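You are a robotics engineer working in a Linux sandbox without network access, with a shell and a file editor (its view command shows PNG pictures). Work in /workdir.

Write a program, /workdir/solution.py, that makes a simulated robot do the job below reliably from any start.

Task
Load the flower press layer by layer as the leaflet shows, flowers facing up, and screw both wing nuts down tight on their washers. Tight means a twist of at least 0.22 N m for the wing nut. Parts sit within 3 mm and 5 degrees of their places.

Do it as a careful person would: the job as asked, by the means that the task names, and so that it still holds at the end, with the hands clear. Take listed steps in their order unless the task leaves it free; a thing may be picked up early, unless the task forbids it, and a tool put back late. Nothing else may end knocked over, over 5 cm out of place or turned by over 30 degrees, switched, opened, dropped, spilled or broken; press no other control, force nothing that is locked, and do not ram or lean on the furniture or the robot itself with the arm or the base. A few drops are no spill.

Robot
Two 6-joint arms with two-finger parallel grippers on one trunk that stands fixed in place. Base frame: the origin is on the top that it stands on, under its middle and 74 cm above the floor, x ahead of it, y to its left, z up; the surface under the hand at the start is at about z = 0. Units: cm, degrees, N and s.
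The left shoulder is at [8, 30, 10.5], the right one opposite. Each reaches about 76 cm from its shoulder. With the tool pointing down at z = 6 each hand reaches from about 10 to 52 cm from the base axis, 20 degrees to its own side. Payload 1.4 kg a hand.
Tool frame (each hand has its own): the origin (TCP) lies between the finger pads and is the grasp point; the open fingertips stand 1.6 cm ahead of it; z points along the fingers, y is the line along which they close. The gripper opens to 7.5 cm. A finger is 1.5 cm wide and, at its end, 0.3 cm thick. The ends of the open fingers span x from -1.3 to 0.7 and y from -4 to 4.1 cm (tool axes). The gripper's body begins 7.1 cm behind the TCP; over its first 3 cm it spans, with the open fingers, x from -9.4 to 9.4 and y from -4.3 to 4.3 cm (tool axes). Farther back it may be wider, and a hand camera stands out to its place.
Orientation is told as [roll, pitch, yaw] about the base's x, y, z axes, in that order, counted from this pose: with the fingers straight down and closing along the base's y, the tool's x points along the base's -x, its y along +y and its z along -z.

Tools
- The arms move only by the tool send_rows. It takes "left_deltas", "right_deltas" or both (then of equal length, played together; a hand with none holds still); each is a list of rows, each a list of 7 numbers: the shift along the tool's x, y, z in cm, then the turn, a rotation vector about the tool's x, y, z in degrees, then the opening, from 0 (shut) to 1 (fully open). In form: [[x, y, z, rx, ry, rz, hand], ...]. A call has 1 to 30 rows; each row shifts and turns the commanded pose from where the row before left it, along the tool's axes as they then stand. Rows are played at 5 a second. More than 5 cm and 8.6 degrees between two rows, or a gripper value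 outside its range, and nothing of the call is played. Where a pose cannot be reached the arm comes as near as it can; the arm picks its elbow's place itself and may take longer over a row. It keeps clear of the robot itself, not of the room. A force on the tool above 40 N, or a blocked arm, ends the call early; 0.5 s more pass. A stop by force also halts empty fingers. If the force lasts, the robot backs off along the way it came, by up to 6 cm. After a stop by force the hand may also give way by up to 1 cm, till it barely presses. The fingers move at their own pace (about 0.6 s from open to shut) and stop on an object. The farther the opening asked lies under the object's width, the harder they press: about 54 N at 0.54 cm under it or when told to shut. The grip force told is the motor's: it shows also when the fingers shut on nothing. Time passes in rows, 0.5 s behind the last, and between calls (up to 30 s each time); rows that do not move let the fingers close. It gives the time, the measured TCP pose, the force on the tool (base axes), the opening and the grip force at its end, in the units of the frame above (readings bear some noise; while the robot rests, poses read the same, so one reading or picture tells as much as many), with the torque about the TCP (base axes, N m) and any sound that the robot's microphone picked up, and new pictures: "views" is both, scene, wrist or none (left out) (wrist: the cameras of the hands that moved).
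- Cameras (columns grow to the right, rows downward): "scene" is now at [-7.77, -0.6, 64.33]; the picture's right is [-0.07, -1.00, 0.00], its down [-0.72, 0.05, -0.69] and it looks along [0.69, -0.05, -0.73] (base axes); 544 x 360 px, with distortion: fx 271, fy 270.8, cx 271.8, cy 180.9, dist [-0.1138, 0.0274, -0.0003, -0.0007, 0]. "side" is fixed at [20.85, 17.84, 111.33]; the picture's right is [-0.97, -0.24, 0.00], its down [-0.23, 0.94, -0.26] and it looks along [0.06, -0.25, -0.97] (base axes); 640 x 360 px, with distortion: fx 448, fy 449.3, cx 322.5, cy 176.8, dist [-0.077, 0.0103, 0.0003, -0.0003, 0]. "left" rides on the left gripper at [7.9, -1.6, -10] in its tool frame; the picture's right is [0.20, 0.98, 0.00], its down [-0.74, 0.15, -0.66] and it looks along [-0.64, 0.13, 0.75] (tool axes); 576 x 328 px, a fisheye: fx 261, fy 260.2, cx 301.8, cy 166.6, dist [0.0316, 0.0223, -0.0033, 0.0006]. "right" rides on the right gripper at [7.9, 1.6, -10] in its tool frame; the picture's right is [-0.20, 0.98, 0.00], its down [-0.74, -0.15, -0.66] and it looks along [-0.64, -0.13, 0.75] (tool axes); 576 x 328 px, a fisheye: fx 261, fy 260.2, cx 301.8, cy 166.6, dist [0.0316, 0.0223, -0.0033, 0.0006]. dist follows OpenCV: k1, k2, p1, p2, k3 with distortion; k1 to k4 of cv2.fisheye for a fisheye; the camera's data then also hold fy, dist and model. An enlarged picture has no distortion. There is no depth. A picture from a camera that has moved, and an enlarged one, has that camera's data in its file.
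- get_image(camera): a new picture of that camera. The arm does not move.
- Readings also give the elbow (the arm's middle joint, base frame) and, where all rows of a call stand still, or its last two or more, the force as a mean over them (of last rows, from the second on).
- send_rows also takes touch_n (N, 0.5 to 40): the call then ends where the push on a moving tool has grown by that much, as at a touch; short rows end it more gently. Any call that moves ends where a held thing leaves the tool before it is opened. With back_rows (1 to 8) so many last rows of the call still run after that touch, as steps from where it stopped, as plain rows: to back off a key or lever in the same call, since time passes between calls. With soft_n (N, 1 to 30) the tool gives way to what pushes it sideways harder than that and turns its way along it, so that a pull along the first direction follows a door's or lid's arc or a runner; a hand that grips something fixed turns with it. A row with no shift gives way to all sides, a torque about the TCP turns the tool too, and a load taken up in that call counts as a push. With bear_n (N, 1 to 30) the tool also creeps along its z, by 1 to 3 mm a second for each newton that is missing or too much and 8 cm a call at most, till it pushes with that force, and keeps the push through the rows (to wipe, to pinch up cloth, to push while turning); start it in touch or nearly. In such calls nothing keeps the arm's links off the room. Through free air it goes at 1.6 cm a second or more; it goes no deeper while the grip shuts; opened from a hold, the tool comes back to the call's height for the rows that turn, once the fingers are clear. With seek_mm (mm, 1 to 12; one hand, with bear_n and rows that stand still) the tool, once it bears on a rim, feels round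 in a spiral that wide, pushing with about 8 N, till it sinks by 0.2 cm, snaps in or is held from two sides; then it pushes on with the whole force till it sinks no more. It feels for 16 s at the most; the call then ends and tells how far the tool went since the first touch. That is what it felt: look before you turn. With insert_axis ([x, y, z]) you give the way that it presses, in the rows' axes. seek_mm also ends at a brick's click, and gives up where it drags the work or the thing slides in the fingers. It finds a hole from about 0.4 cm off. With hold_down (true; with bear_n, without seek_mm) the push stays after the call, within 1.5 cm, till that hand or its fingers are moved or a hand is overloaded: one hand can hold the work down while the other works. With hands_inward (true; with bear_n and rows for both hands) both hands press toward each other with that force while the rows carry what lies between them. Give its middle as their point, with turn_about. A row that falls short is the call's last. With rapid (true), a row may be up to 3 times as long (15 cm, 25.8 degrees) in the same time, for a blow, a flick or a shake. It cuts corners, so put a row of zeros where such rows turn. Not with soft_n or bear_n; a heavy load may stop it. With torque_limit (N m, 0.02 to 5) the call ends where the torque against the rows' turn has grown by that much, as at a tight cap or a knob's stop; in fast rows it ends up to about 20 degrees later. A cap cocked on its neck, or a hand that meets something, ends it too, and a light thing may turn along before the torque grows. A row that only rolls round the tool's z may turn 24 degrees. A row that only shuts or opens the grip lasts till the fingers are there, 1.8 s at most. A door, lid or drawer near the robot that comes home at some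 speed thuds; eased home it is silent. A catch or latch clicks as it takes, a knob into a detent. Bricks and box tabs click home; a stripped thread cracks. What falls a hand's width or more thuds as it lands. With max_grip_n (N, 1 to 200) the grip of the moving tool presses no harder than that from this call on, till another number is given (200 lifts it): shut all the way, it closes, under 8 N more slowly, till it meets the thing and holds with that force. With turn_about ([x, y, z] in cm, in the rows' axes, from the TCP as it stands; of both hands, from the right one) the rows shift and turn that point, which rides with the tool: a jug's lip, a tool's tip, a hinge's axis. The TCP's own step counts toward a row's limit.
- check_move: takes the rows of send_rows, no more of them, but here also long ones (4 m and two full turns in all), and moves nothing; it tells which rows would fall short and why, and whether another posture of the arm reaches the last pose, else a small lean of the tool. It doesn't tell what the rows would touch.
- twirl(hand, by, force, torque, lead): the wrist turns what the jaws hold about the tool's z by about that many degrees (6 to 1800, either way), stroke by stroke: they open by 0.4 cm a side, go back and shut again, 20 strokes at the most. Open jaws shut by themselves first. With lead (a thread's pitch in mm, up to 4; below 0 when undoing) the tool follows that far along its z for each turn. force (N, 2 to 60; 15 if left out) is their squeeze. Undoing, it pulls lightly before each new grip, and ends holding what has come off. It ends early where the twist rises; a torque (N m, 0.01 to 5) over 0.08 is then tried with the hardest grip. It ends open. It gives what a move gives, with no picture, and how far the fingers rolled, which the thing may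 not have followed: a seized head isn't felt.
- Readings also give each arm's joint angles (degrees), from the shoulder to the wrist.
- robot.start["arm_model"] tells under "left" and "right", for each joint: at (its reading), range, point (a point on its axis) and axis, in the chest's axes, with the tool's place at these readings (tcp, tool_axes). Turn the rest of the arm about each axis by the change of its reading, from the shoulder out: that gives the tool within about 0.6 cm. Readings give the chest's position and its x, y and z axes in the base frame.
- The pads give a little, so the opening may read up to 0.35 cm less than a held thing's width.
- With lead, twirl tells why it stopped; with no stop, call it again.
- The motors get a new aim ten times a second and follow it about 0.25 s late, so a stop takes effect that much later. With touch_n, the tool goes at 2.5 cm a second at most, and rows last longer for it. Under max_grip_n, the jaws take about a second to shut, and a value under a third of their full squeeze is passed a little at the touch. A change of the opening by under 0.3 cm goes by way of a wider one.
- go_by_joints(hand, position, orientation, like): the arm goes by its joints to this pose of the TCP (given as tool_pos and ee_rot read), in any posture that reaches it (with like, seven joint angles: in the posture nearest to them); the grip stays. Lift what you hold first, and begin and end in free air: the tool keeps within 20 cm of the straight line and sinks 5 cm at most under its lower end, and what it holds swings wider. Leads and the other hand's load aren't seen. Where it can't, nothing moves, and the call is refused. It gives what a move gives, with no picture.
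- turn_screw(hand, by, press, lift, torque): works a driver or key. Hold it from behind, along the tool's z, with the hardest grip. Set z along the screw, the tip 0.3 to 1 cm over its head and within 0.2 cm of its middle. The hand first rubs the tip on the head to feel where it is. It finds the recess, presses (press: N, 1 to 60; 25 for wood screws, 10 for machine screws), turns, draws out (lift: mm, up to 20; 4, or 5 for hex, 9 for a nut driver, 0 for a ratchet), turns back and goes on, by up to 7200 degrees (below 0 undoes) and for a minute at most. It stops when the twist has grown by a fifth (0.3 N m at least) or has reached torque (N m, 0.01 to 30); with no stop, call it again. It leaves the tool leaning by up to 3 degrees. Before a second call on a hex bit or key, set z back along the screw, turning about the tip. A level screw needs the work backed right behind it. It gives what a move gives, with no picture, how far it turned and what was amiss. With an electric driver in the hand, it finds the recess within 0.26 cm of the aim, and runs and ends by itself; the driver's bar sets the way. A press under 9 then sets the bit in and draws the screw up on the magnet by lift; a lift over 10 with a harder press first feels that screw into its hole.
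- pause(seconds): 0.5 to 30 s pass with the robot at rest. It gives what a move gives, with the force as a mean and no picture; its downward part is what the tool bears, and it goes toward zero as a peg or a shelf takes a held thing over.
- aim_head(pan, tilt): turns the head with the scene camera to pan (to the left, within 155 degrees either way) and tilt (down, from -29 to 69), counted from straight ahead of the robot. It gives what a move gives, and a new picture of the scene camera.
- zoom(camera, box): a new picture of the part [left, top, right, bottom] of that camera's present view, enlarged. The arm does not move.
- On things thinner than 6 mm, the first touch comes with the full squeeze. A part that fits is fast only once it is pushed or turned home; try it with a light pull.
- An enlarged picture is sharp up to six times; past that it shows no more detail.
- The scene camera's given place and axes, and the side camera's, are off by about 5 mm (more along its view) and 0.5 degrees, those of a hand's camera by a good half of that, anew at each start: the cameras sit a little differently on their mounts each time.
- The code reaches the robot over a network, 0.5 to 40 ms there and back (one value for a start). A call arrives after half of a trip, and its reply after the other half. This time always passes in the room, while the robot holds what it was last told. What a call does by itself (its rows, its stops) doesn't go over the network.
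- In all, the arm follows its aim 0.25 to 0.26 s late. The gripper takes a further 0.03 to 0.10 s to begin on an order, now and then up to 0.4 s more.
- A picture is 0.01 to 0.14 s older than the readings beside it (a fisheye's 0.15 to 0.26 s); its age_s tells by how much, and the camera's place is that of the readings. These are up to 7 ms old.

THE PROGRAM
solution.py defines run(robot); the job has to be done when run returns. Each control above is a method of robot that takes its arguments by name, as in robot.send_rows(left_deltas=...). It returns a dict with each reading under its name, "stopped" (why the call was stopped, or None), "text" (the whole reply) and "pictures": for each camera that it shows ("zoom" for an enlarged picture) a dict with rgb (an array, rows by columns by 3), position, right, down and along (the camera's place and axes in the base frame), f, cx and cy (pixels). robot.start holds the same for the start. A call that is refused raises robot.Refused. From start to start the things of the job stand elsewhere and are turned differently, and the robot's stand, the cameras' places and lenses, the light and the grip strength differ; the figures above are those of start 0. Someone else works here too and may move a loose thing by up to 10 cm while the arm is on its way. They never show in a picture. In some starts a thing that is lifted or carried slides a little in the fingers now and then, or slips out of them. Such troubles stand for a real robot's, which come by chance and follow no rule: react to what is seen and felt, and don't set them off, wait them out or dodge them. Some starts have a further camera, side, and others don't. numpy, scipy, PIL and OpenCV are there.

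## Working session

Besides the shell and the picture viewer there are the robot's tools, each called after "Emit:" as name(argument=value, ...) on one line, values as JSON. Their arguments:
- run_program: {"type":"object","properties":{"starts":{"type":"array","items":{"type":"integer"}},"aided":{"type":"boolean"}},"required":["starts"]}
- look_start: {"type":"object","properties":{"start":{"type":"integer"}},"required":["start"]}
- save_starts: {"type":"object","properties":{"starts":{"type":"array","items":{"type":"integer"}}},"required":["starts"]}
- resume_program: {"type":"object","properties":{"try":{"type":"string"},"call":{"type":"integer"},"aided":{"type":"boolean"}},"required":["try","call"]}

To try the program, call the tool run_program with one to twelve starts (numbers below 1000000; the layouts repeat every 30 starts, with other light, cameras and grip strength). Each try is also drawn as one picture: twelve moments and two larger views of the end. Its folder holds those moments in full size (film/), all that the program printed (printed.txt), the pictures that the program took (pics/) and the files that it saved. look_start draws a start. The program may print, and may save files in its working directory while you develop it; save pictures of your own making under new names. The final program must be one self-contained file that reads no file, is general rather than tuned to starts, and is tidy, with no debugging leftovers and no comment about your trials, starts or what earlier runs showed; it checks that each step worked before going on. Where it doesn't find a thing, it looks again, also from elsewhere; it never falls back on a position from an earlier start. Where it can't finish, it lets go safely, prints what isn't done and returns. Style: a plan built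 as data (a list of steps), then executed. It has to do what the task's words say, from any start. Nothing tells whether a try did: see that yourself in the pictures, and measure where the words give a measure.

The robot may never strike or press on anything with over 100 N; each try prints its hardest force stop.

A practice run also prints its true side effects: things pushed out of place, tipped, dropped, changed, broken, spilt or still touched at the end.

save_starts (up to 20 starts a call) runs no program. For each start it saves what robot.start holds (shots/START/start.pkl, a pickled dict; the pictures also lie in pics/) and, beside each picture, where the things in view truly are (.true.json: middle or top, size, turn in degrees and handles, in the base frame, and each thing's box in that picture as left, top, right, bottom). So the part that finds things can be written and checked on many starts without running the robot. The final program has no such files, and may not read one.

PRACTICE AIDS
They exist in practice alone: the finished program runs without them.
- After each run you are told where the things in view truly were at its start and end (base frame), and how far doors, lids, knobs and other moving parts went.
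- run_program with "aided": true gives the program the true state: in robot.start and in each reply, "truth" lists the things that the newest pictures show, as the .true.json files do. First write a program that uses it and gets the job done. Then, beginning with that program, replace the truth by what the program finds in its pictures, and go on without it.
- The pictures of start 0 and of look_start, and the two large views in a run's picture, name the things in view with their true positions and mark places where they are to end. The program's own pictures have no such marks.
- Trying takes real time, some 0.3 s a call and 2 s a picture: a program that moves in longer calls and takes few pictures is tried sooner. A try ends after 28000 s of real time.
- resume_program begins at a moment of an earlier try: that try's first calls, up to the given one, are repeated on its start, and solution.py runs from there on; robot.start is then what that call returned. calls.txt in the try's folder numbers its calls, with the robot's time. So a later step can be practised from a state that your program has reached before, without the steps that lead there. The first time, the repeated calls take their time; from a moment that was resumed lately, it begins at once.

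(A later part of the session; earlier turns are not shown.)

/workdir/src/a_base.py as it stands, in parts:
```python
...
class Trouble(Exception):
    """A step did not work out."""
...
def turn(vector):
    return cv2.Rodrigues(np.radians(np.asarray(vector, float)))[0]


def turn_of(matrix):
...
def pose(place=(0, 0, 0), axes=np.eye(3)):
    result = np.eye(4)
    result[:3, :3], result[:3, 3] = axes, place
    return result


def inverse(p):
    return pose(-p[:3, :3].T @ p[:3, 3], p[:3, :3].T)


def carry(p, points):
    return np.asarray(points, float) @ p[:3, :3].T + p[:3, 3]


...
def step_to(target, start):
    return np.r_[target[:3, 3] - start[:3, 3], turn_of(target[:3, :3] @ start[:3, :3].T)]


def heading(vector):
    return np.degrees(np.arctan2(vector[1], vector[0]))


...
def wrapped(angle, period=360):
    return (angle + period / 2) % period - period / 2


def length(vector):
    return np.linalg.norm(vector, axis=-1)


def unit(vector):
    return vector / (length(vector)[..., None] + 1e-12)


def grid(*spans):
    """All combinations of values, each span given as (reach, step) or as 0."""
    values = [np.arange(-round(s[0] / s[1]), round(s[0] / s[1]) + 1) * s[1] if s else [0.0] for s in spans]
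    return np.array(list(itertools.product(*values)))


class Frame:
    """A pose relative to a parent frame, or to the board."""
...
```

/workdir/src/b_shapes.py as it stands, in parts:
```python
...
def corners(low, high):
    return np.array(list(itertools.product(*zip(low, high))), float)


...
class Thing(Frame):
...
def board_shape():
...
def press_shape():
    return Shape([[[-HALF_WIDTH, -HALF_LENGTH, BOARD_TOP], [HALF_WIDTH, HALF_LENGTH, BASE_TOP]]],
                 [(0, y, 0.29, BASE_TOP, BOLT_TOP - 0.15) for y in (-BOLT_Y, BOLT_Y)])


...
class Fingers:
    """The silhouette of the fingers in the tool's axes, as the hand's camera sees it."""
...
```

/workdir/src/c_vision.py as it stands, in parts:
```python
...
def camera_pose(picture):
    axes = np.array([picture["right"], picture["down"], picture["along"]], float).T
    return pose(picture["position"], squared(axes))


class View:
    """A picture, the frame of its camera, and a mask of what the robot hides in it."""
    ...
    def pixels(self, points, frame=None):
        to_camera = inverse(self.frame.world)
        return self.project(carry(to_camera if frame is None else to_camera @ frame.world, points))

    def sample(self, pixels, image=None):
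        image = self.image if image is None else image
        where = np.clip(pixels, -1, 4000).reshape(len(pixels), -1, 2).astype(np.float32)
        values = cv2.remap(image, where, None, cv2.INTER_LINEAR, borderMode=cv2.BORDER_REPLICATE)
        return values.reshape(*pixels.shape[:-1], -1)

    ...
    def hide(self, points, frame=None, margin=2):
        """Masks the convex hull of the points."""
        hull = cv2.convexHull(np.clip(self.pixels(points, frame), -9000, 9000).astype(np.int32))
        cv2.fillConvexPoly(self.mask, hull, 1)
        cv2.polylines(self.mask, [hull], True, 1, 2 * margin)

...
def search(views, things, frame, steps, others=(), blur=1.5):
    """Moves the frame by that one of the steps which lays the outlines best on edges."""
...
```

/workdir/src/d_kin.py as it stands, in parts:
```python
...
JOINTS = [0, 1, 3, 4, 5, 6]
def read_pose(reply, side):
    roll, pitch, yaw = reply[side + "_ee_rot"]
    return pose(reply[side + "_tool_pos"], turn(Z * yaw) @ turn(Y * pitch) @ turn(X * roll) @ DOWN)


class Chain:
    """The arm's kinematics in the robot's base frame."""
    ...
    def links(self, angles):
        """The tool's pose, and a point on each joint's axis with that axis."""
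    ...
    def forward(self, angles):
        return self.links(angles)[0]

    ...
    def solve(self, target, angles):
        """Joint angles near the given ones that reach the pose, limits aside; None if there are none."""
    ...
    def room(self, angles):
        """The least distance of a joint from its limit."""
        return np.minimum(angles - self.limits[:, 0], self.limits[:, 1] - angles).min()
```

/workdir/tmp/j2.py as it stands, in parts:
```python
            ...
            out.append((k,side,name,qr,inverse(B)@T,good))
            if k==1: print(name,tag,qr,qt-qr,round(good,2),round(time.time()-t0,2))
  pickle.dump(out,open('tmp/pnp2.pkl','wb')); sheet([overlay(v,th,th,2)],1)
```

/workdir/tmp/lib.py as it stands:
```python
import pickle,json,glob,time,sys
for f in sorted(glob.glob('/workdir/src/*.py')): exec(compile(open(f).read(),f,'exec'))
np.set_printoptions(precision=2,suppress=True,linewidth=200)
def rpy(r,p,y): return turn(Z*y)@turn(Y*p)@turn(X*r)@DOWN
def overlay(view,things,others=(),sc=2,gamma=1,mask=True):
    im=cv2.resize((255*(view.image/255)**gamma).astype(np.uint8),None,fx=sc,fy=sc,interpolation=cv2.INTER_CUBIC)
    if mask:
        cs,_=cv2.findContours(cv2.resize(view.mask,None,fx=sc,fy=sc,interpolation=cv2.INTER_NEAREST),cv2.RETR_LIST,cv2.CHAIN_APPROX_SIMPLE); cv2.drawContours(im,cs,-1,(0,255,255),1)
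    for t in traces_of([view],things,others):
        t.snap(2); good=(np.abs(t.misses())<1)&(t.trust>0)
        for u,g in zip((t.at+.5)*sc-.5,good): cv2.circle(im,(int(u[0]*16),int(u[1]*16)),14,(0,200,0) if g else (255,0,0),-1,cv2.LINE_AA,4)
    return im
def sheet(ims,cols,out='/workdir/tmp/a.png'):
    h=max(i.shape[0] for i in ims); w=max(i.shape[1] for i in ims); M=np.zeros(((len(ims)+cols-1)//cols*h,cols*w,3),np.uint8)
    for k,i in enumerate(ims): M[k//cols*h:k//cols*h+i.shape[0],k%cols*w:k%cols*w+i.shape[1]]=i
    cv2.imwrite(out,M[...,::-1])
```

```bash
cd /workdir; sed -i 's/if k==1: print(name,tag,qr,qt-qr,round(good,2),round(time.time()-t0,2))/if name=="007": print(qr,qt-qr,round(good,2))/' tmp/j2.py; python3 tmp/j2.py; cat > tmp/j3.py <<'E'
exec(open('tmp/lib.py').read())
from scipy.optimize import least_squares
out=pickle.load(open('tmp/pnp2.pkl','rb'))
for k in(1,5,6):
  st=pickle.load(open(f'shots/{k}/start.pkl','rb'))
  for side in('right','left'):
    K=Chain(st['arm_model'][side],np.array(st['chest position'])); D=[o for o in out if o[:3]==(k,side,'005') and o[5]>.62]
    def grav(q):
        T,pts,ax=K.links(q); m=[((pts[1]+pts[2])/2,2,1.4),((pts[2]+pts[3])/2,3,1.0),(pts[4],4,.5),(carry(T,[-4.5,0,-10]),6,.9)]
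        return np.array([sum(w*np.cross(c-pts[j],-Z)@ax[j] for c,n,w in m if j<n) for j in range(6)])*.0981
    for o in D: pass
    G=[grav(o[3]) for o in D]
    dq=[np.sign(b[3]-a[3]) for a,b in zip([D[0]]+D[:-1],D)]
    for mode in(0,1,2,3):
        def res(x):
            r=[]
            for o,g,s in zip(D,G,dq):
                q=o[3]+x[:6]+(x[6:12]*g if mode>=1 else 0)-(x[12:18]*s if mode>=2 else 0)
                T=K.forward(q)
                if mode>=3: T=pose(x[18:21])@T@pose(x[21:24],turn(x[24:27]))
                r.append(step_to(o[4],T)/[.1,.1,.1,.25,.25,.25])
            return np.r_[np.ravel(r),x[:6]/3,x[6:12]/.4,x[12:18]/.3,x[18:21]/.3,x[21:24]/.15,x[24:]/.3]
        f=least_squares(res,np.zeros(27),loss='soft_l1'); r=f.fun[:-27].reshape(-1,6)*[.1,.1,.1,.25,.25,.25]
        print(k,side[0],mode,len(D),np.sqrt((r**2).mean(0)),f.x[:6],f.x[6:12] if mode>=1 else '',f.x[12:18] if mode>=2 else '',f.x[18:] if mode==3 else '')
print(np.mean(G,0),np.std(G,0))
E
python3 tmp/j3.py
```

```text
1 right [  8.1    1.63 -10.14] (np.float64(0.9687476598149302), np.float64(126.86855874918233))
[ 35.52  21.64  80.47  66.92  74.87 -51.9 ] [-1.11  0.54 -0.78  1.84 -0.25  0.95] 0.83
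[ 36.1   22.09  80.39  67.42  74.97 -51.85] [-1.14  0.46 -0.64  1.71 -0.33  0.88] 0.82
[ 36.85  22.71  80.86  68.29  75.82 -50.8 ] [-1.17  0.45 -0.73  1.67 -0.34  0.98] 0.8
[ 36.91  23.1   80.82  68.87  76.21 -50.44] [-1.01  0.45 -0.63  1.72 -0.15  0.95] 0.79
[ 36.63  23.04  80.86  68.52  76.13 -50.64] [-0.73  0.54 -0.7   1.93 -0.08  1.06] 0.79
[ 36.48  23.05  80.7   68.    75.45 -51.62] [-0.7   0.52 -0.58  1.73 -0.19  1.05] 0.8
[ 35.67  22.99  79.7   67.43  74.32 -52.71] [-0.65  0.6  -0.65  1.77 -0.07  1.06] 0.84
[ 35.17  22.93  79.45  65.9   73.42 -53.45] [-0.5   0.69 -0.79  2.12  0.1   1.03] 0.83
[ 34.74  22.48  79.21  65.05  72.87 -54.15] [-0.51  0.79 -0.89  1.96 -0.13  1.06] 0.83
[ 33.8   21.94  78.28  64.37  71.67 -55.39] [-0.44  0.82 -0.9   1.98 -0.08  1.22] 0.82
[ 34.01  21.71  78.4   64.14  71.65 -55.35] [-0.75  0.88 -1.11  1.99 -0.19  1.02] 0.81
[ 34.17  21.83  78.29  64.55  71.65 -54.89] [-0.91  0.75 -0.99  1.88 -0.21  0.97] 0.82
[ 34.68  21.8   79.19  65.35  72.79 -53.61] [-1.03  0.69 -0.98  1.76 -0.34  0.75] 0.82
[ 35.34  21.86  79.55  66.23  73.76 -52.73] [-0.98  0.68 -1.03  1.81 -0.26  1.  ] 0.82
[ 35.86  22.    80.    67.22  74.6  -52.02] [-1.12  0.53 -0.85  1.68 -0.35  0.9 ] 0.83
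1 left [  7.8   -1.97 -10.23] (np.float64(0.9676506025666867), np.float64(126.52383723110437))
5 right [ 7.8   1.6  -9.81] (np.float64(0.9843632011992974), np.float64(127.90341721954621))
[ 35.68  21.61  80.58  67.24  74.58 -51.95] [ 0.19  0.83 -1.05  1.27  1.12 -4.95] 0.88
[ 36.19  22.19  80.53  67.35  74.84 -51.62] [ 0.18  0.73 -0.95  1.13  0.95 -4.98] 0.89
[ 36.89  22.98  81.    68.45  75.87 -50.6 ] [ 0.14  0.36 -0.81  0.75  0.93 -5.03] 0.89
[ 36.97  23.13  81.11  68.7   76.1  -50.41] [ 0.29  0.73 -0.88  1.12  1.05 -4.86] 0.9
[ 36.69  23.14  81.05  68.66  75.92 -50.58] [ 0.58  0.75 -0.84  1.14  1.21 -4.78] 0.9
[ 36.06  23.08  80.87  68.06  75.12 -51.72] [ 0.77  0.79 -0.78  1.13  1.34 -4.64] 0.89
[ 35.65  23.04  80.33  66.96  74.41 -52.49] [ 0.67  0.85 -0.73  1.08  1.11 -4.76] 0.89
[ 35.08  22.92  79.58  65.91  73.59 -53.47] [ 0.73  0.88 -0.73  1.25  1.23 -4.78] 0.89
[ 34.38  22.59  78.77  65.19  72.4  -54.13] [ 0.73  0.88 -0.91  1.23  1.24 -4.83] 0.88
[ 33.71  21.82  78.46  64.26  71.6  -55.36] [ 0.95  0.78 -0.66  0.98  1.36 -4.47] 0.89
[ 34.03  21.73  78.52  64.21  71.52 -55.31] [ 0.45  0.78 -0.76  1.01  1.23 -4.88] 0.89
[ 34.38  21.71  78.57  64.29  72.1  -54.77] [ 0.34  0.83 -0.95  1.13  1.05 -4.96] 0.87
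[ 34.93  21.74  78.78  65.05  73.09 -53.7 ] [ 0.31  0.8  -1.08  1.15  0.96 -4.99] 0.86
[ 35.39  21.74  79.44  66.13  73.76 -52.77] [ 0.37  0.85 -1.06  1.07  1.03 -4.98] 0.88
[ 36.11  21.88  80.21  66.95  74.74 -51.91] [ 0.27  0.8  -0.99  1.15  0.94 -4.96] 0.86
5 left [  7.87  -1.71 -10.18] (np.float64(0.9911080702837091), np.float64(126.74881777563971))
6 right [  7.64   1.47 -10.1 ] (np.float64(0.9726073197404638), np.float64(127.09772115867133))
[ 35.58  21.59  81.1   67.02  74.99 -51.92] [ 0.15 -3.29  2.49 -2.37  0.05  5.77] 0.67
[ 36.08  22.26  80.99  67.6   75.13 -51.81] [-1.65 -0.75  1.02 -1.73 -3.89  4.3 ] 0.49
[ 36.81  22.76  81.14  68.17  75.92 -50.78] [-1.26 -2.16  1.99 -1.98 -2.96  4.32] 0.49
[ 36.98  22.99  81.29  68.61  76.   -50.5 ] [-1.04 -2.22  2.14 -1.91 -2.55  4.58] 0.5
[ 36.68  23.14  81.08  68.71  75.85 -50.61] [-0.77 -2.27  2.18 -1.89 -2.42  4.69] 0.5
[ 36.5   23.09  80.69  67.98  75.56 -51.41] [-1.02 -1.77  1.97 -1.84 -2.97  4.45] 0.5
[ 35.96  23.03  80.02  67.    74.87 -52.12] [-0.73 -0.76 -0.19 -0.41 -2.19  4.47] 0.51
[ 35.15  22.96  79.77  66.11  73.52 -53.25] [ 1.19 -3.81  4.57 -4.9   0.73  5.93] 0.8
[ 34.62  22.52  79.31  65.1   72.75 -54.21] [ 1.2  -3.72  4.42 -4.78  0.82  6.02] 0.84
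[ 34.03  21.62  78.65  64.07  71.98 -55.11] [ 1.08 -3.77  4.41 -4.73  0.59  5.84] 0.84
[ 34.08  21.6   78.59  64.09  71.89 -55.13] [ 0.91 -3.82  4.43 -4.8   0.61  5.78] 0.84
[ 34.31  21.62  78.56  64.28  72.03 -55.08] [ 0.71 -3.83  4.44 -4.88  0.47  5.74] 0.85
[ 34.79  21.67  78.57  65.45  72.86 -54.05] [ 0.7  -3.91  4.5  -5.14  0.37  5.75] 0.87
[ 35.47  21.63  79.13  66.17  73.89 -53.25] [ 0.66 -3.87  4.43 -4.91  0.2   5.76] 0.82
[ 36.02  22.06  79.81  67.11  74.66 -52.17] [ 0.25 -3.18  2.48 -2.69 -0.27  5.64] 0.68
6 left [ 7.64 -1.25 -9.96] (np.float64(0.9689459036777998), np.float64(127.58640401346086))
1 r 0 13 [0.1  0.26 0.19 0.44 0.28 0.51] [-0.82  0.6  -0.65  1.37 -0.09  1.06]   
1 r 1 13 [0.1  0.25 0.16 0.41 0.25 0.51] [-0.79  1.71  0.62  1.56  0.    1.11] [-0.   -0.09 -0.31 -0.22 -0.57  0.  ]  
1 r 2 13 [0.09 0.19 0.12 0.39 0.26 0.38] [-0.86  1.31  0.88  1.42 -0.09  1.07] [ 0.   -0.06 -0.32 -0.25 -0.21  0.  ] [ 0.22  0.06 -0.11  0.12  0.18  0.22] 
1 r 3 13 [0.08 0.14 0.13 0.37 0.25 0.38] [-0.45  0.74  1.17  1.52 -0.08  1.47] [-0.   -0.05 -0.28 -0.31 -0.07  0.  ] [ 0.17  0.07 -0.08  0.12  0.13  0.22] [ 0.44 -0.11 -0.05  0.01  0.07  0.04  0.07 -0.13 -0.01]
1 l 0 15 [0.18 0.14 0.21 0.37 0.6  0.5 ] [ 1.2  -0.86  1.19 -1.87  1.35 -1.28]   
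1 l 1 15 [0.17 0.14 0.13 0.42 0.54 0.49] [ 1.2  -2.01  1.91 -1.89  1.29 -1.27] [-0.    0.13 -0.13  0.01  0.55  0.  ]  
1 l 2 15 [0.18 0.14 0.13 0.35 0.53 0.46] [ 1.2  -2.02  1.81 -1.9   1.24 -1.27] [-0.    0.13 -0.12  0.04  0.13  0.  ] [-0.01  0.   -0.02  0.04  0.18  0.09] 
1 l 3 15 [0.13 0.08 0.12 0.33 0.51 0.45] [ 0.37 -0.38  1.16 -2.1   1.24 -2.04] [ 0.    0.05 -0.15  0.02  0.07  0.  ] [ 0.01 -0.01 -0.03  0.04  0.11  0.11] [-0.67 -0.13  0.19  0.01 -0.09 -0.01  0.16  0.09  0.04]
5 r 0 19 [0.07 0.13 0.1  0.19 0.24 0.26] [ 0.46  0.64 -0.66  0.91  1.09 -4.82]   
5 r 1 19 [0.07 0.13 0.08 0.17 0.25 0.26] [ 0.46  1.21  0.41  0.78  1.09 -4.82] [ 0.   -0.07 -0.22  0.4   0.02  0.  ]  
5 r 2 19 [0.07 0.12 0.08 0.17 0.22 0.23] [ 0.47  1.12  0.16  0.76  1.09 -4.79] [-0.   -0.06 -0.17  0.47  0.    0.  ] [ 0.02  0.01 -0.04  0.07  0.03  0.1 ] 
5 r 3 19 [0.06 0.07 0.07 0.17 0.17 0.23] [ 0.64  0.31  1.73  0.59  1.26 -4.58] [-0.   -0.03 -0.31  0.23  0.16  0.  ] [-0.    0.01 -0.04  0.03  0.03  0.1 ] [ 0.37  0.12 -0.05  0.01  0.12 -0.1  -0.07 -0.22 -0.05]
5 l 0 9 [0.1  0.11 0.06 0.2  0.14 0.2 ] [-0.78  1.37 -1.64  2.6   0.39 -0.81]   
5 l 1 9 [0.09 0.11 0.06 0.19 0.15 0.2 ] [-0.79  1.15 -1.9   2.55  0.37 -0.82] [0.   0.03 0.05 0.14 0.09 0.  ]  
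5 l 2 9 [0.09 0.1  0.05 0.18 0.11 0.18] [-0.79  1.27 -2.03  2.53  0.36 -0.8 ] [-0.    0.01  0.08  0.18  0.09  0.  ] [-0.02 -0.02 -0.11 -0.05  0.07  0.07] 
5 l 3 9 [0.07 0.09 0.05 0.19 0.13 0.17] [-0.52  0.96 -1.66  2.56  0.42 -0.49] [0.   0.02 0.02 0.15 0.1  0.  ] [-0.02 -0.01 -0.1  -0.04  0.08  0.07] [ 0.28  0.03 -0.07  0.05 -0.11  0.01  0.05 -0.01  0.03]
6 r 0 3 [0.52 0.22 0.25 0.19 3.51 0.65] [ 0.29 -3.4   3.53 -3.92 -0.14  5.37]   
6 r 1 3 [0.57 0.19 0.13 0.3  3.32 0.64] [ 0.34 -5.85  3.27 -3.85 -0.15  5.41] [ 0.    0.29  0.09 -0.33 -0.01 -0.  ]  
6 r 2 3 [0.6  0.14 0.15 0.32 3.2  0.54] [ 0.37 -5.09  3.04 -3.86 -0.22  5.75] [-0.    0.18  0.16 -0.14 -0.   -0.  ] [ 0.08 -0.1   0.13 -0.14 -0.01  0.54] 
6 r 3 3 [0.48 0.11 0.15 0.25 2.74 0.56] [-1.23 -5.49  3.03 -3.01 -0.71  4.1 ] [ 0.    0.2   0.16 -0.09 -0.   -0.  ] [ 0.19 -0.14  0.07 -0.04 -0.01  0.64] [-0.18  0.8  -0.03 -0.12  0.03  0.11  0.4   0.01  0.02]
6 l 0 2 [0.05 0.16 0.11 0.11 0.25 1.55] [ 0.3  -1.45  1.3  -1.22 -0.68  0.59]   
6 l 1 2 [0.05 0.16 0.12 0.1  0.23 1.54] [ 0.3  -0.93  0.89 -1.23 -0.67  0.59] [ 0.   -0.07  0.09 -0.06 -0.06 -0.  ]  
6 l 2 2 [0.01 0.   0.07 0.07 0.15 0.31] [ 0.01 -1.04  0.9  -1.16 -0.61  2.08] [ 0.   -0.05  0.07 -0.03 -0.01 -0.  ] [ 0.53 -0.11 -0.02 -0.31 -0.05 -1.35] 
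6 l 3 2 [0.01 0.   0.07 0.07 0.13 0.31] [-0.14 -0.91  0.61 -0.98 -0.63  1.93] [ 0.   -0.04  0.05 -0.02 -0.01 -0.  ] [ 0.56 -0.11 -0.01 -0.3  -0.05 -1.32] [-0.11 -0.05 -0.03  0.02 -0.02  0.   -0.01  0.01 -0.01]
[0.   7.87 4.84 0.23 0.09 0.  ] [0.   0.22 0.01 0.03 0.07 0.  ]
```

```bash
cd /workdir; cat >> src/d_kin.py <<'E'

class Calibration:
    """Learns from the hand camera's fixes how far the true joint angles lie from those read."""
    PLAY = np.array([0.25, 0.03, 0.03, 0.06, 0.12, 0.1])

    def __init__(self):
        self.angles, self.ways, self.errors, self.gains = (np.zeros((0, 6)) for _ in range(4))

    def likeness(self, angles, way):
        apart = ((angles - self.angles) * [1, 1, 1, 1, 1, 0.4]) ** 2
        smooth = 9 + 0.5 * np.exp(-apart.sum(1) / 5000) + 0.03 * np.exp(-apart.sum(1) / 300)
        return smooth[:, None] + (0.5 * self.PLAY) ** 2 * way * self.ways

    def add(self, angles, way, true_angles):
        self.angles, self.ways = np.vstack([self.angles, angles]), np.vstack([self.ways, way])
        self.errors = np.vstack([self.errors, true_angles - angles + self.PLAY * way])
        likeness = np.array([self.likeness(a, w) for a, w in zip(self.angles, self.ways)])
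        noise = 0.01 * np.eye(len(self.angles))
        self.gains = np.array([np.linalg.solve(likeness[..., j] + noise, self.errors[:, j]) for j in range(6)]).T

    def offset(self, angles, way):
        return (self.likeness(angles, way) * self.gains).sum(0) - self.PLAY * way


class Arm:
    """Moves one hand through poses on the board, making up for its joints' friction and play."""
    LAG = np.array([[-0.5, -1.6, -0.7, -1.0, -0.75, -0.65], [0.45, 1.05, 0.55, 0.7, 0.6, 0.6]])
    MARGIN = 2.5

    def __init__(self, robot, side, base):
        self.robot, self.side, self.base = robot, side, base
        self.sign = 1 if side == "left" else -1
        self.chain = Chain(robot.start["arm_model"][side], np.array(robot.start["chest position"]))
        self.calibration = Calibration()
        self.lag, self.way, self.slip = self.LAG.copy(), np.zeros(6), np.zeros(6)
        self.tool = Frame(pose())
        mount = inverse(read_pose(robot.start, side)) @ camera_pose(robot.start["pictures"][side])
        self.camera = Frame(mount, self.tool)
        self.opening, self.in_step = 1.0, False
        self.take(robot.start)
        self.aim, self.commanded = self.angles, read_pose(robot.start, side)

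    def take(self, reply):
        self.reply, self.gap = reply, reply[self.side + "_finger_gap"]
        rounded = np.array(reply[self.side + "_joint angles"])[JOINTS]
        angles = self.chain.solve(read_pose(reply, self.side), rounded)
        self.angles = rounded if angles is None else angles
        self.tool.local = self.base.world @ self.chain.forward(self.true_angles())

    def true_angles(self):
        return self.angles + self.calibration.offset(self.angles, self.way) + self.slip

    def fix(self, seen, learn):
        """Takes the tool's pose as the camera has measured it."""
        angles = self.chain.solve(inverse(self.base.world) @ seen, self.true_angles())
        if angles is not None:
            if learn:
                self.calibration.add(self.angles, self.way, angles)
            self.slip = angles - self.angles - self.calibration.offset(self.angles, self.way)
        self.tool.local = seen

    def angles_for(self, target, near=None):
        """True joint angles for a pose of the tool, or None."""
        target = inverse(self.base.world) @ target
        if near is None:
            wrist = carry(target, [-4.5, 0, -16]) - self.chain.points[0]
            roll = wrapped(heading(-target[:3, 0]) - heading(wrist))
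            near = np.array([heading(wrist), 25, 85, 60, 90, -roll])
        angles = self.chain.solve(target, near)
        return None if angles is None else np.r_[angles[:5], wrapped(angles[5])]

    def room_at(self, target):
        """How many degrees the joints have to spare at this pose; negative if it is out of reach."""
        angles = self.angles_for(target)
        if angles is None:
            return -99.0
        return min(self.chain.room(angles - self.calibration.offset(angles, 0)), angles[2] - 25) - self.MARGIN

    def nearest_angles(self, target, near):
        """Angles that bring the tool to the pose's place, leaning it where a joint is at its limit."""
        target = inverse(self.base.world) @ target
        limits = self.chain.limits + self.calibration.offset(near, 0)[:, None] + [self.MARGIN, -self.MARGIN]
        limits[2, 0] = 15
        angles, weight = near, np.array([1, 1, 1, 0.02, 0.02, 0.02])
        for _ in range(12):
            tool, jacobian = self.chain.jacobian(angles)
            jacobian, miss = jacobian * weight[:, None], step_to(target, tool) * weight
            step = np.linalg.lstsq(jacobian, miss, rcond=None)[0]
            stuck = (angles + step < limits[:, 0]) | (angles + step > limits[:, 1])
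            if stuck.any():
                step = np.clip(angles + step, *limits.T) - angles
                step[~stuck] += np.linalg.lstsq(jacobian[:, ~stuck], miss - jacobian @ step, rcond=None)[0]
            angles = np.clip(angles + step * min(1, 10 / (np.abs(step).max() + 1e-9)), *limits.T)
            if np.abs(step).max() < 1e-3:
                break
        if length(self.chain.forward(angles)[:3, 3] - target[:3, 3]) > 1:
            raise Trouble(f"the {self.side} arm cannot reach far enough")
        return angles

    def move(self, *targets, pace=2.0, **options):
        """Goes along straight lines through the poses, by about `pace` cm a row."""
        path, start, angles = [], self.tool.local, self.true_angles()
        for target in targets:
            step = step_to(target, start)
            if abs(step[5]) > 90:
                swing = step[5] + self.angles_change(target, angles, step[5])
                step[5] = swing
            count = int(np.ceil(max(length(step[:3]) / pace, length(step[3:]) / min(7, 5 * pace), 1e-6)))
            shares = np.arange(1, count + 1) / count
            if count > 2:
                shares = np.r_[0.4 / count, shares[:-1], 1 - 0.3 / count, 1]
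            rest = turn_of(turn(-Z * step[5]) @ target[:3, :3] @ start[:3, :3].T)
            for share in shares:
                axes = turn(Z * step[5] * share) @ turn(rest * share) @ start[:3, :3]
                angles = self.nearest_angles(pose(start[:3, 3] + step[:3] * share, axes), angles)
                path.append(angles)
            start = target
        return self.follow(path, **options)

    def angles_change(self, target, angles, swing):
        """The full turns to add to a swing about the vertical so that the wrist's roll stays in range."""
        end = self.angles_for(target)
        if end is None:
            return 0
        return 360 * np.round((end[0] - angles[0] - end[5] + angles[5] - swing) / 360)

    def follow(self, path, free=True, wait=1, **options):
        """Plays true joint angles. In free air, the friction that shows at the end is remembered."""
        far, aims = self.true_angles(), []
        way, start_way = self.way.copy(), self.way.copy()
        moved = np.zeros(6, bool)
        self.slip = self.slip * np.exp(-length(path[-1] - far) ** 2 / 600)
        for angles in path:
            back = ((angles - far) * way <= 0) & (np.abs(angles - far) > 0.08)
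            way = np.where(back, np.sign(angles - far), way)
            ahead = (angles - far) * way > 0
            far, moved = np.where(ahead, angles, far), moved | ahead
            wanted = far - self.slip - self.calibration.offset(far - self.calibration.offset(far, way), way)
            lag = np.where(way > 0, self.lag[1], np.where(way < 0, self.lag[0], 0))
            aims.append(np.clip(wanted + lag * np.where(way == start_way, 1, 0.9), *(self.chain.limits.T + [[0.3], [-0.3]])))
        self.way = way
        before = self.angles
        reply = self.send(aims + aims[-1:] * wait, **options)
        if free and not reply["stopped"]:
            for j in np.nonzero(moved)[0]:
                row = int(way[j] > 0)
                self.lag[row, j] = np.clip(self.aim[j] - self.angles[j], self.LAG[row, j] - 0.8, self.LAG[row, j] + 0.8)
        return reply

    def send(self, aims, **options):
        rows = []
        for aim in aims:
            whole = inverse(self.commanded) @ self.chain.forward(aim)
            count = int(np.ceil(max(length(whole[:3, 3]) / 4.5, length(turn_of(whole[:3, :3])) / 8.2, 1e-6)))
            for i in range(1, count + 1):
                reached = self.chain.forward(self.aim + (aim - self.aim) * i / count)
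                row = inverse(self.commanded) @ reached
                rows.append([*map(float, row[:3, 3]), *map(float, turn_of(row[:3, :3])), self.opening])
                self.commanded = reached
            self.aim = aim
        for first in range(0, len(rows), 30):
            self.take(self.robot.send_rows(**{self.side + "_deltas": rows[first:first + 30]}, **options))
            if self.reply["stopped"]:
                self.lose_step()
                break
        return self.reply

    def lose_step(self):
        """After a stop the command is only known to lie near the reading."""
        self.aim, self.commanded, self.in_step = self.angles, self.chain.forward(self.angles), False

    def regain_step(self):
        """Makes the commanded pose known again. To be called in free air."""
        if self.in_step:
            return
        aim = np.clip(self.angles, *(self.chain.limits.T + [[0.5], [-0.5]]))
        target = self.chain.forward(aim)
        axes = target[:3, :3] @ DOWN
        angles = np.degrees([np.arctan2(axes[2, 1], axes[2, 2]), -np.arcsin(axes[2, 0]), np.arctan2(axes[1, 0], axes[0, 0])])
        try:
            self.take(self.robot.go_by_joints(hand=self.side, position=target[:3, 3].tolist(), orientation=angles.tolist(),
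                                              like=np.insert(aim, 2, 0).tolist()))
        except self.robot.Refused:
            return
        self.aim, self.commanded, self.in_step = aim, target, True

    def settle(self, target, within=0.12, tries=4):
        """Makes small corrections until the readings put the tool at the pose."""
        for _ in range(tries):
            miss = step_to(target, self.tool.local)
            if length(miss * [1, 1, 0.7, 0.1, 0.1, 0.1]) < within:
                return
            self.move(target)

    def grip(self, gap, force=None):
        """Opens or shuts the fingers to a gap in cm."""
        self.opening = float(np.clip(gap / 7.5, 0, 1))
        self.send([self.aim] * 3, **({} if force is None else {"max_grip_n": force}))

    def view(self, picture=None):
        """A new picture of the hand's camera, with the hand itself masked."""
        view = View(picture or self.robot.get_image(camera=self.side)["pictures"][self.side], self.camera)
        for hull in Fingers(self.gap).hulls():
            view.hide(hull, self.tool, max(2, int(view.focal[0] / 130)))
        return view

    def close_view(self, point, half):
        """An enlarged picture of the hand's camera around a point."""
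        whole = View(self.robot.start["pictures"][self.side], self.camera)
        box = np.clip(whole.pixels(point), half, whole.size - half) + [[-half], [half]]
        return self.view(self.robot.zoom(camera=self.side, box=box.ravel().astype(int).tolist())["pictures"]["zoom"])

    def hulls(self):
        """Convex lumps, as points on the board, that together enclose the arm."""
        _, joints, _ = self.chain.links(self.true_angles())
        joints = list(carry(self.base.world, joints[[0, 1, 2, 3]])) + [carry(self.tool.local, [-4.5, 0, z]) for z in (-18, -11)]
        ball = 4.6 * unit(grid((1, 1), (1, 1), (1, 1)))
        lumps = [np.vstack([a + ball, b + ball]) for a, b in zip(joints, joints[1:])]
        hand = Fingers(self.gap).hulls() + [corners((0, -3.5, -15), (9.6, 3.5, -8))]
        return lumps + [carry(self.tool.local, hull) for hull in hand]

    def find_mount(self):
        """Measures where the camera sits on the hand from how it sees the open fingers."""
        view, fingers = View(self.robot.start["pictures"][self.side], self.camera), Thing("fingers", Fingers(self.gap), pose(), self.tool)
        expected = {self.camera: self.camera.local}
        search([view], [fingers], self.camera, grid((0.9, 0.1), (0.7, 0.1), 0, 0, 0, 0))
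        return fit([view], [fingers], {self.camera: [0.3] * 3 + [0.2] * 3}, reaches=(6, 5, 4, 3, 2, 2), expected=expected)[fingers][0]

E
cat > tmp/c1.py <<'E'
exec(open('tmp/lib.py').read())
# board search + colours in the start pictures
def locate(st):
    base=Frame(pose()); cam=Frame(camera_pose(st['pictures']['scene']),base); v=View(st['pictures']['scene'],cam)
    board=Frame(pose([35,0,0])); th=[Thing('board',board_shape(),pose(),board),Thing('press',press_shape(),pose(),board)]
    s=search([v],th,board,grid((12,.6),(24,.6),0,0,0,0),th,1.5)
    s2=search([v],th,board,grid((1,.3),(1,.3),0,0,0,(4,.5)),th,1.0)
    base.local=inverse(board.local); board.local=pose(); c0=cam.local
    q=fit([v],th,{base:[2,2,0,0,0,2],cam:[.3,.3,.3,.3,.3,.3]},th,(4,3,2,2,2))
    return v,th,base,s,s2,q
for k in range(30):
    st=pickle.load(open(f'shots/{k}/start.pkl','rb')); T=json.load(open(f'shots/{k}/pics/000_scene.true.json'))['things']; c=np.array([t for t in T if t['name']=='press base'][0]['centre'])*[1,1,0]
    t0=time.time(); v,th,base,s,s2,q=locate(st); b=inverse(base.local)
    bw=np.median(v.sample(v.pixels(np.array([[x,y,1.8] for x in(-8,-6,6,8,10) for y in range(-14,15,2)]))),0)
    col=lambda x,y,z:np.median(v.sample(v.pixels(np.array([[x+a,y+bb,z] for a in(-1.8,0,1.8) for bb in range(-6,7,2)]))),0)/bw
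    print(k,b[:3,3]-c,turn_of(b[:3,:3])[2].round(1),s.round(2),s2.round(2),[round(float(a[0]),2) for a in q.values()],round(time.time()-t0,1),bw.round(),*[col(*p) for p in[(-15,25.5,3),(-6.8,25.5,3),(1.4,25.5,3),(-6.8,-25.5,3.8),(1.4,-25.5,3),(0,0,3.8)]])
E
python3 tmp/c1.py
```

```text
0 [ 1.76 -0.61 -0.  ] -0.0 0.44 0.47 [0.57, 0.67] 0.5 [190. 174. 149.] [0.86 1.07 1.38] [0.83 0.7  0.56] [1.24 1.33 1.53] [0.65 0.58 0.55] [1.19 1.21 0.89] [1.09 0.94 0.8 ]
1 [-0.37 -0.08 -0.  ] 0.2 0.44 0.49 [0.61, 0.95] 0.5 [215. 204. 180.] [0.76 0.98 1.33] [0.79 0.66 0.52] [1.15 1.23 1.4 ] [0.6  0.5  0.46] [1.12 1.12 0.85] [1.08 0.94 0.8 ]
2 [-0.91  0.22  0.  ] 0.1 0.44 0.49 [0.6, 0.87] 0.5 [205. 190. 160.] [0.81 1.03 1.38] [0.81 0.69 0.54] [1.16 1.23 1.43] [0.64 0.52 0.47] [1.1  1.11 0.84] [1.06 0.92 0.79]
3 [ 1.49 -0.09 -0.  ] -0.3 0.45 0.48 [0.6, 0.63] 0.5 [253. 227. 184.] [0.8  0.96 1.19] [0.81 0.67 0.53] [1.   1.12 1.37] [0.62 0.51 0.49] [1.01 1.12 0.93] [1.   0.93 0.82]
4 [ 0.35 -0.13 -0.  ] 0.1 0.42 0.46 [0.63, 0.85] 0.4 [251. 230. 191.] [0.8  0.97 1.26] [0.83 0.68 0.52] [1.01 1.11 1.3 ] [0.62 0.49 0.46] [1.01 1.06 0.82] [1.01 0.95 0.83]
5 [1.72 0.1  0.  ] 0.1 0.47 0.49 [0.55, 0.6] 0.5 [232. 215. 178.] [0.81 0.99 1.23] [0.82 0.69 0.56] [1.1  1.18 1.39] [0.58 0.48 0.44] [1.06 1.09 0.88] [1.05 0.95 0.83]
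6 [ 1.45  0.11 -0.  ] -0.1 0.47 0.52 [0.58, 0.56] 0.5 [227. 213. 189.] [0.82 1.02 1.23] [0.82 0.71 0.58] [1.12 1.19 1.35] [0.57 0.48 0.44] [1.07 1.09 0.85] [1.06 0.94 0.83]
7 [ 0.74  0.68 -0.  ] -0.1 0.45 0.48 [0.58, 0.41] 0.5 [224. 205. 175.] [0.8  0.98 1.29] [0.8  0.68 0.55] [1.12 1.22 1.39] [0.57 0.45 0.43] [1.09 1.08 0.85] [1.08 0.96 0.82]
8 [ 2.68 -0.39 -0.  ] -0.2 0.46 0.49 [0.57, 0.65] 0.4 [250. 225. 183.] [0.78 0.94 1.17] [0.8  0.69 0.55] [1.02 1.13 1.38] [0.61 0.51 0.48] [1.02 1.13 0.95] [1.01 0.93 0.82]
9 [ 2.22  0.06 -0.  ] -0.1 0.45 0.48 [0.6, 0.61] 0.4 [212. 189. 159.] [0.81 1.   1.3 ] [0.81 0.69 0.55] [1.18 1.28 1.48] [0.58 0.49 0.46] [1.17 1.22 0.92] [1.07 0.95 0.82]
10 [ 0.05  1.   -0.  ] 0.6 0.41 0.45 [0.65, 0.86] 0.4 [224. 195. 154.] [0.8  1.02 1.39] [0.8  0.68 0.53] [1.13 1.25 1.48] [0.61 0.51 0.46] [1.11 1.17 0.91] [1.07 0.96 0.82]
11 [ 0.27  0.07 -0.  ] -0.4 0.45 0.48 [0.63, 0.92] 0.5 [188. 180. 156.] [0.77 0.99 1.36] [0.79 0.65 0.51] [1.19 1.27 1.44] [0.66 0.53 0.49] [1.27 1.29 0.95] [1.08 0.94 0.79]
12 [ 0.15 -0.39 -0.  ] -0.0 0.42 0.45 [0.61, 0.94] 0.5 [197. 175. 150.] [0.83 1.06 1.45] [0.82 0.69 0.54] [1.19 1.29 1.48] [0.62 0.52 0.48] [1.19 1.22 0.91] [1.08 0.94 0.79]
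13 [ 0.16  0.77 -0.  ] -0.1 0.39 0.41 [0.56, 0.53] 0.4 [185. 169. 136.] [0.79 1.01 1.39] [0.81 0.68 0.53] [1.18 1.29 1.47] [0.65 0.55 0.51] [1.2  1.25 0.95] [1.08 0.94 0.79]
14 [-1.63  0.55  0.  ] 0.1 0.45 0.5 [0.62, 0.85] 0.5 [244. 222. 182.] [0.8  1.01 1.37] [0.81 0.68 0.53] [1.04 1.15 1.4 ] [0.64 0.54 0.5 ] [1.04 1.12 0.88] [1.04 0.93 0.8 ]
15 [1.97 0.3  0.  ] 0.1 0.43 0.47 [0.55, 0.66] 0.4 [201. 177. 139.] [0.75 0.91 1.2 ] [0.71 0.59 0.46] [0.98 1.05 1.21] [0.62 0.5  0.46] [1.24 1.31 1.03] [1.06 0.94 0.81]
16 [ 1.73 -0.13 -0.  ] 0.2 0.47 0.49 [0.6, 0.67] 0.4 [219. 202. 171.] [0.8  0.98 1.23] [0.8  0.7  0.55] [1.14 1.24 1.45] [0.59 0.52 0.48] [1.13 1.18 0.92] [1.06 0.96 0.84]
17 [ 2.03  0.4  -0.  ] 0.4 0.46 0.49 [0.57, 0.67] 0.5 [209. 193. 162.] [0.8  0.98 1.25] [0.8  0.68 0.55] [1.15 1.25 1.45] [0.6  0.52 0.49] [1.16 1.2  0.96] [1.06 0.94 0.83]
18 [ 1.46 -0.09 -0.  ] -0.3 0.45 0.49 [0.62, 0.7] 0.4 [232. 203. 164.] [0.79 0.97 1.18] [0.81 0.68 0.53] [1.1  1.22 1.43] [0.61 0.49 0.45] [1.09 1.13 0.93] [1.04 0.94 0.82]
19 [ 0.41 -0.56 -0.  ] -0.0 0.4 0.43 [0.53, 0.9] 0.5 [195. 176. 147.] [0.84 1.07 1.47] [0.83 0.7  0.55] [1.21 1.31 1.52] [0.71 0.58 0.54] [1.16 1.19 0.91] [1.09 0.95 0.8 ]
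20 [ 0.11  0.21 -0.  ] 0.2 0.42 0.45 [0.6, 0.69] 0.5 [217. 187. 145.] [0.75 0.97 1.34] [0.79 0.66 0.51] [1.14 1.25 1.44] [0.59 0.47 0.44] [1.06 1.1  0.82] [1.08 0.95 0.8 ]
21 [ 1.48 -0.06 -0.  ] -0.0 0.47 0.49 [0.54, 0.55] 0.4 [216. 194. 168.] [0.78 0.97 1.22] [0.8  0.68 0.54] [1.16 1.26 1.45] [0.59 0.51 0.48] [1.13 1.18 0.94] [1.07 0.96 0.84]
22 [ 1.05 -0.17 -0.  ] -0.2 0.47 0.5 [0.6, 0.68] 0.3 [240. 209. 170.] [0.81 0.98 1.25] [0.81 0.69 0.55] [1.06 1.22 1.45] [0.61 0.53 0.5 ] [1.06 1.19 0.98] [1.04 0.94 0.81]
23 [ 2.17 -0.17 -0.  ] -0.4 0.45 0.49 [0.56, 0.56] 0.4 [237. 212. 178.] [0.79 0.98 1.23] [0.8  0.67 0.54] [1.08 1.2  1.41] [0.63 0.52 0.49] [1.08 1.2  1.  ] [1.06 0.95 0.82]
24 [ 2.04 -0.01 -0.  ] -0.1 0.43 0.47 [0.57, 0.53] 0.3 [179. 159. 128.] [0.8  1.   1.29] [0.8  0.67 0.53] [1.23 1.33 1.53] [0.59 0.51 0.48] [1.27 1.29 1.  ] [1.08 0.95 0.81]
25 [ 1.7   0.65 -0.  ] 0.1 0.46 0.51 [0.56, 0.64] 0.3 [203. 191. 160.] [0.82 1.03 1.37] [0.8  0.68 0.54] [1.17 1.27 1.47] [0.63 0.55 0.53] [1.18 1.24 0.99] [1.07 0.95 0.82]
26 [-0.06  0.08 -0.  ] -0.5 0.44 0.48 [0.63, 0.88] 0.3 [216. 197. 162.] [0.78 1.01 1.38] [0.81 0.68 0.53] [1.14 1.25 1.45] [0.61 0.48 0.44] [1.05 1.08 0.81] [1.07 0.94 0.8 ]
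27 [ 2.42 -0.09 -0.  ] 0.2 0.41 0.42 [0.59, 0.59] 0.3 [229. 202. 163.] [0.81 1.02 1.24] [0.83 0.71 0.56] [1.11 1.25 1.46] [0.64 0.55 0.51] [1.11 1.22 1.01] [1.07 0.95 0.83]
28 [-0.06 -0.35 -0.  ] -0.5 0.46 0.49 [0.64, 0.9] 0.4 [241. 223. 195.] [0.77 0.98 1.29] [0.79 0.67 0.53] [1.06 1.14 1.3 ] [0.62 0.51 0.47] [1.06 1.14 0.91] [1.06 0.94 0.81]
29 [ 1.75 -0.12 -0.  ] 0.1 0.44 0.46 [0.56, 0.53] 0.4 [209. 190. 158.] [0.79 1.   1.28] [0.81 0.69 0.55] [1.18 1.29 1.5 ] [0.63 0.54 0.5 ] [1.2  1.25 0.98] [1.06 0.94 0.81]
```

```bash
cd /workdir; cat > tmp/c2.py <<'E'
src=open('tmp/c1.py').read(); exec(src[:src.index('for k in range(30)')])
ims=[]
for k in(8,7):
    st=pickle.load(open(f'shots/{k}/start.pkl','rb')); v,th,base,s,s2,q=locate(st); ims.append(overlay(v,th,th,4)[560:1200,400:1800])
sheet(ims,1)
E
python3 tmp/c2.py
```

```text
(no output)
```

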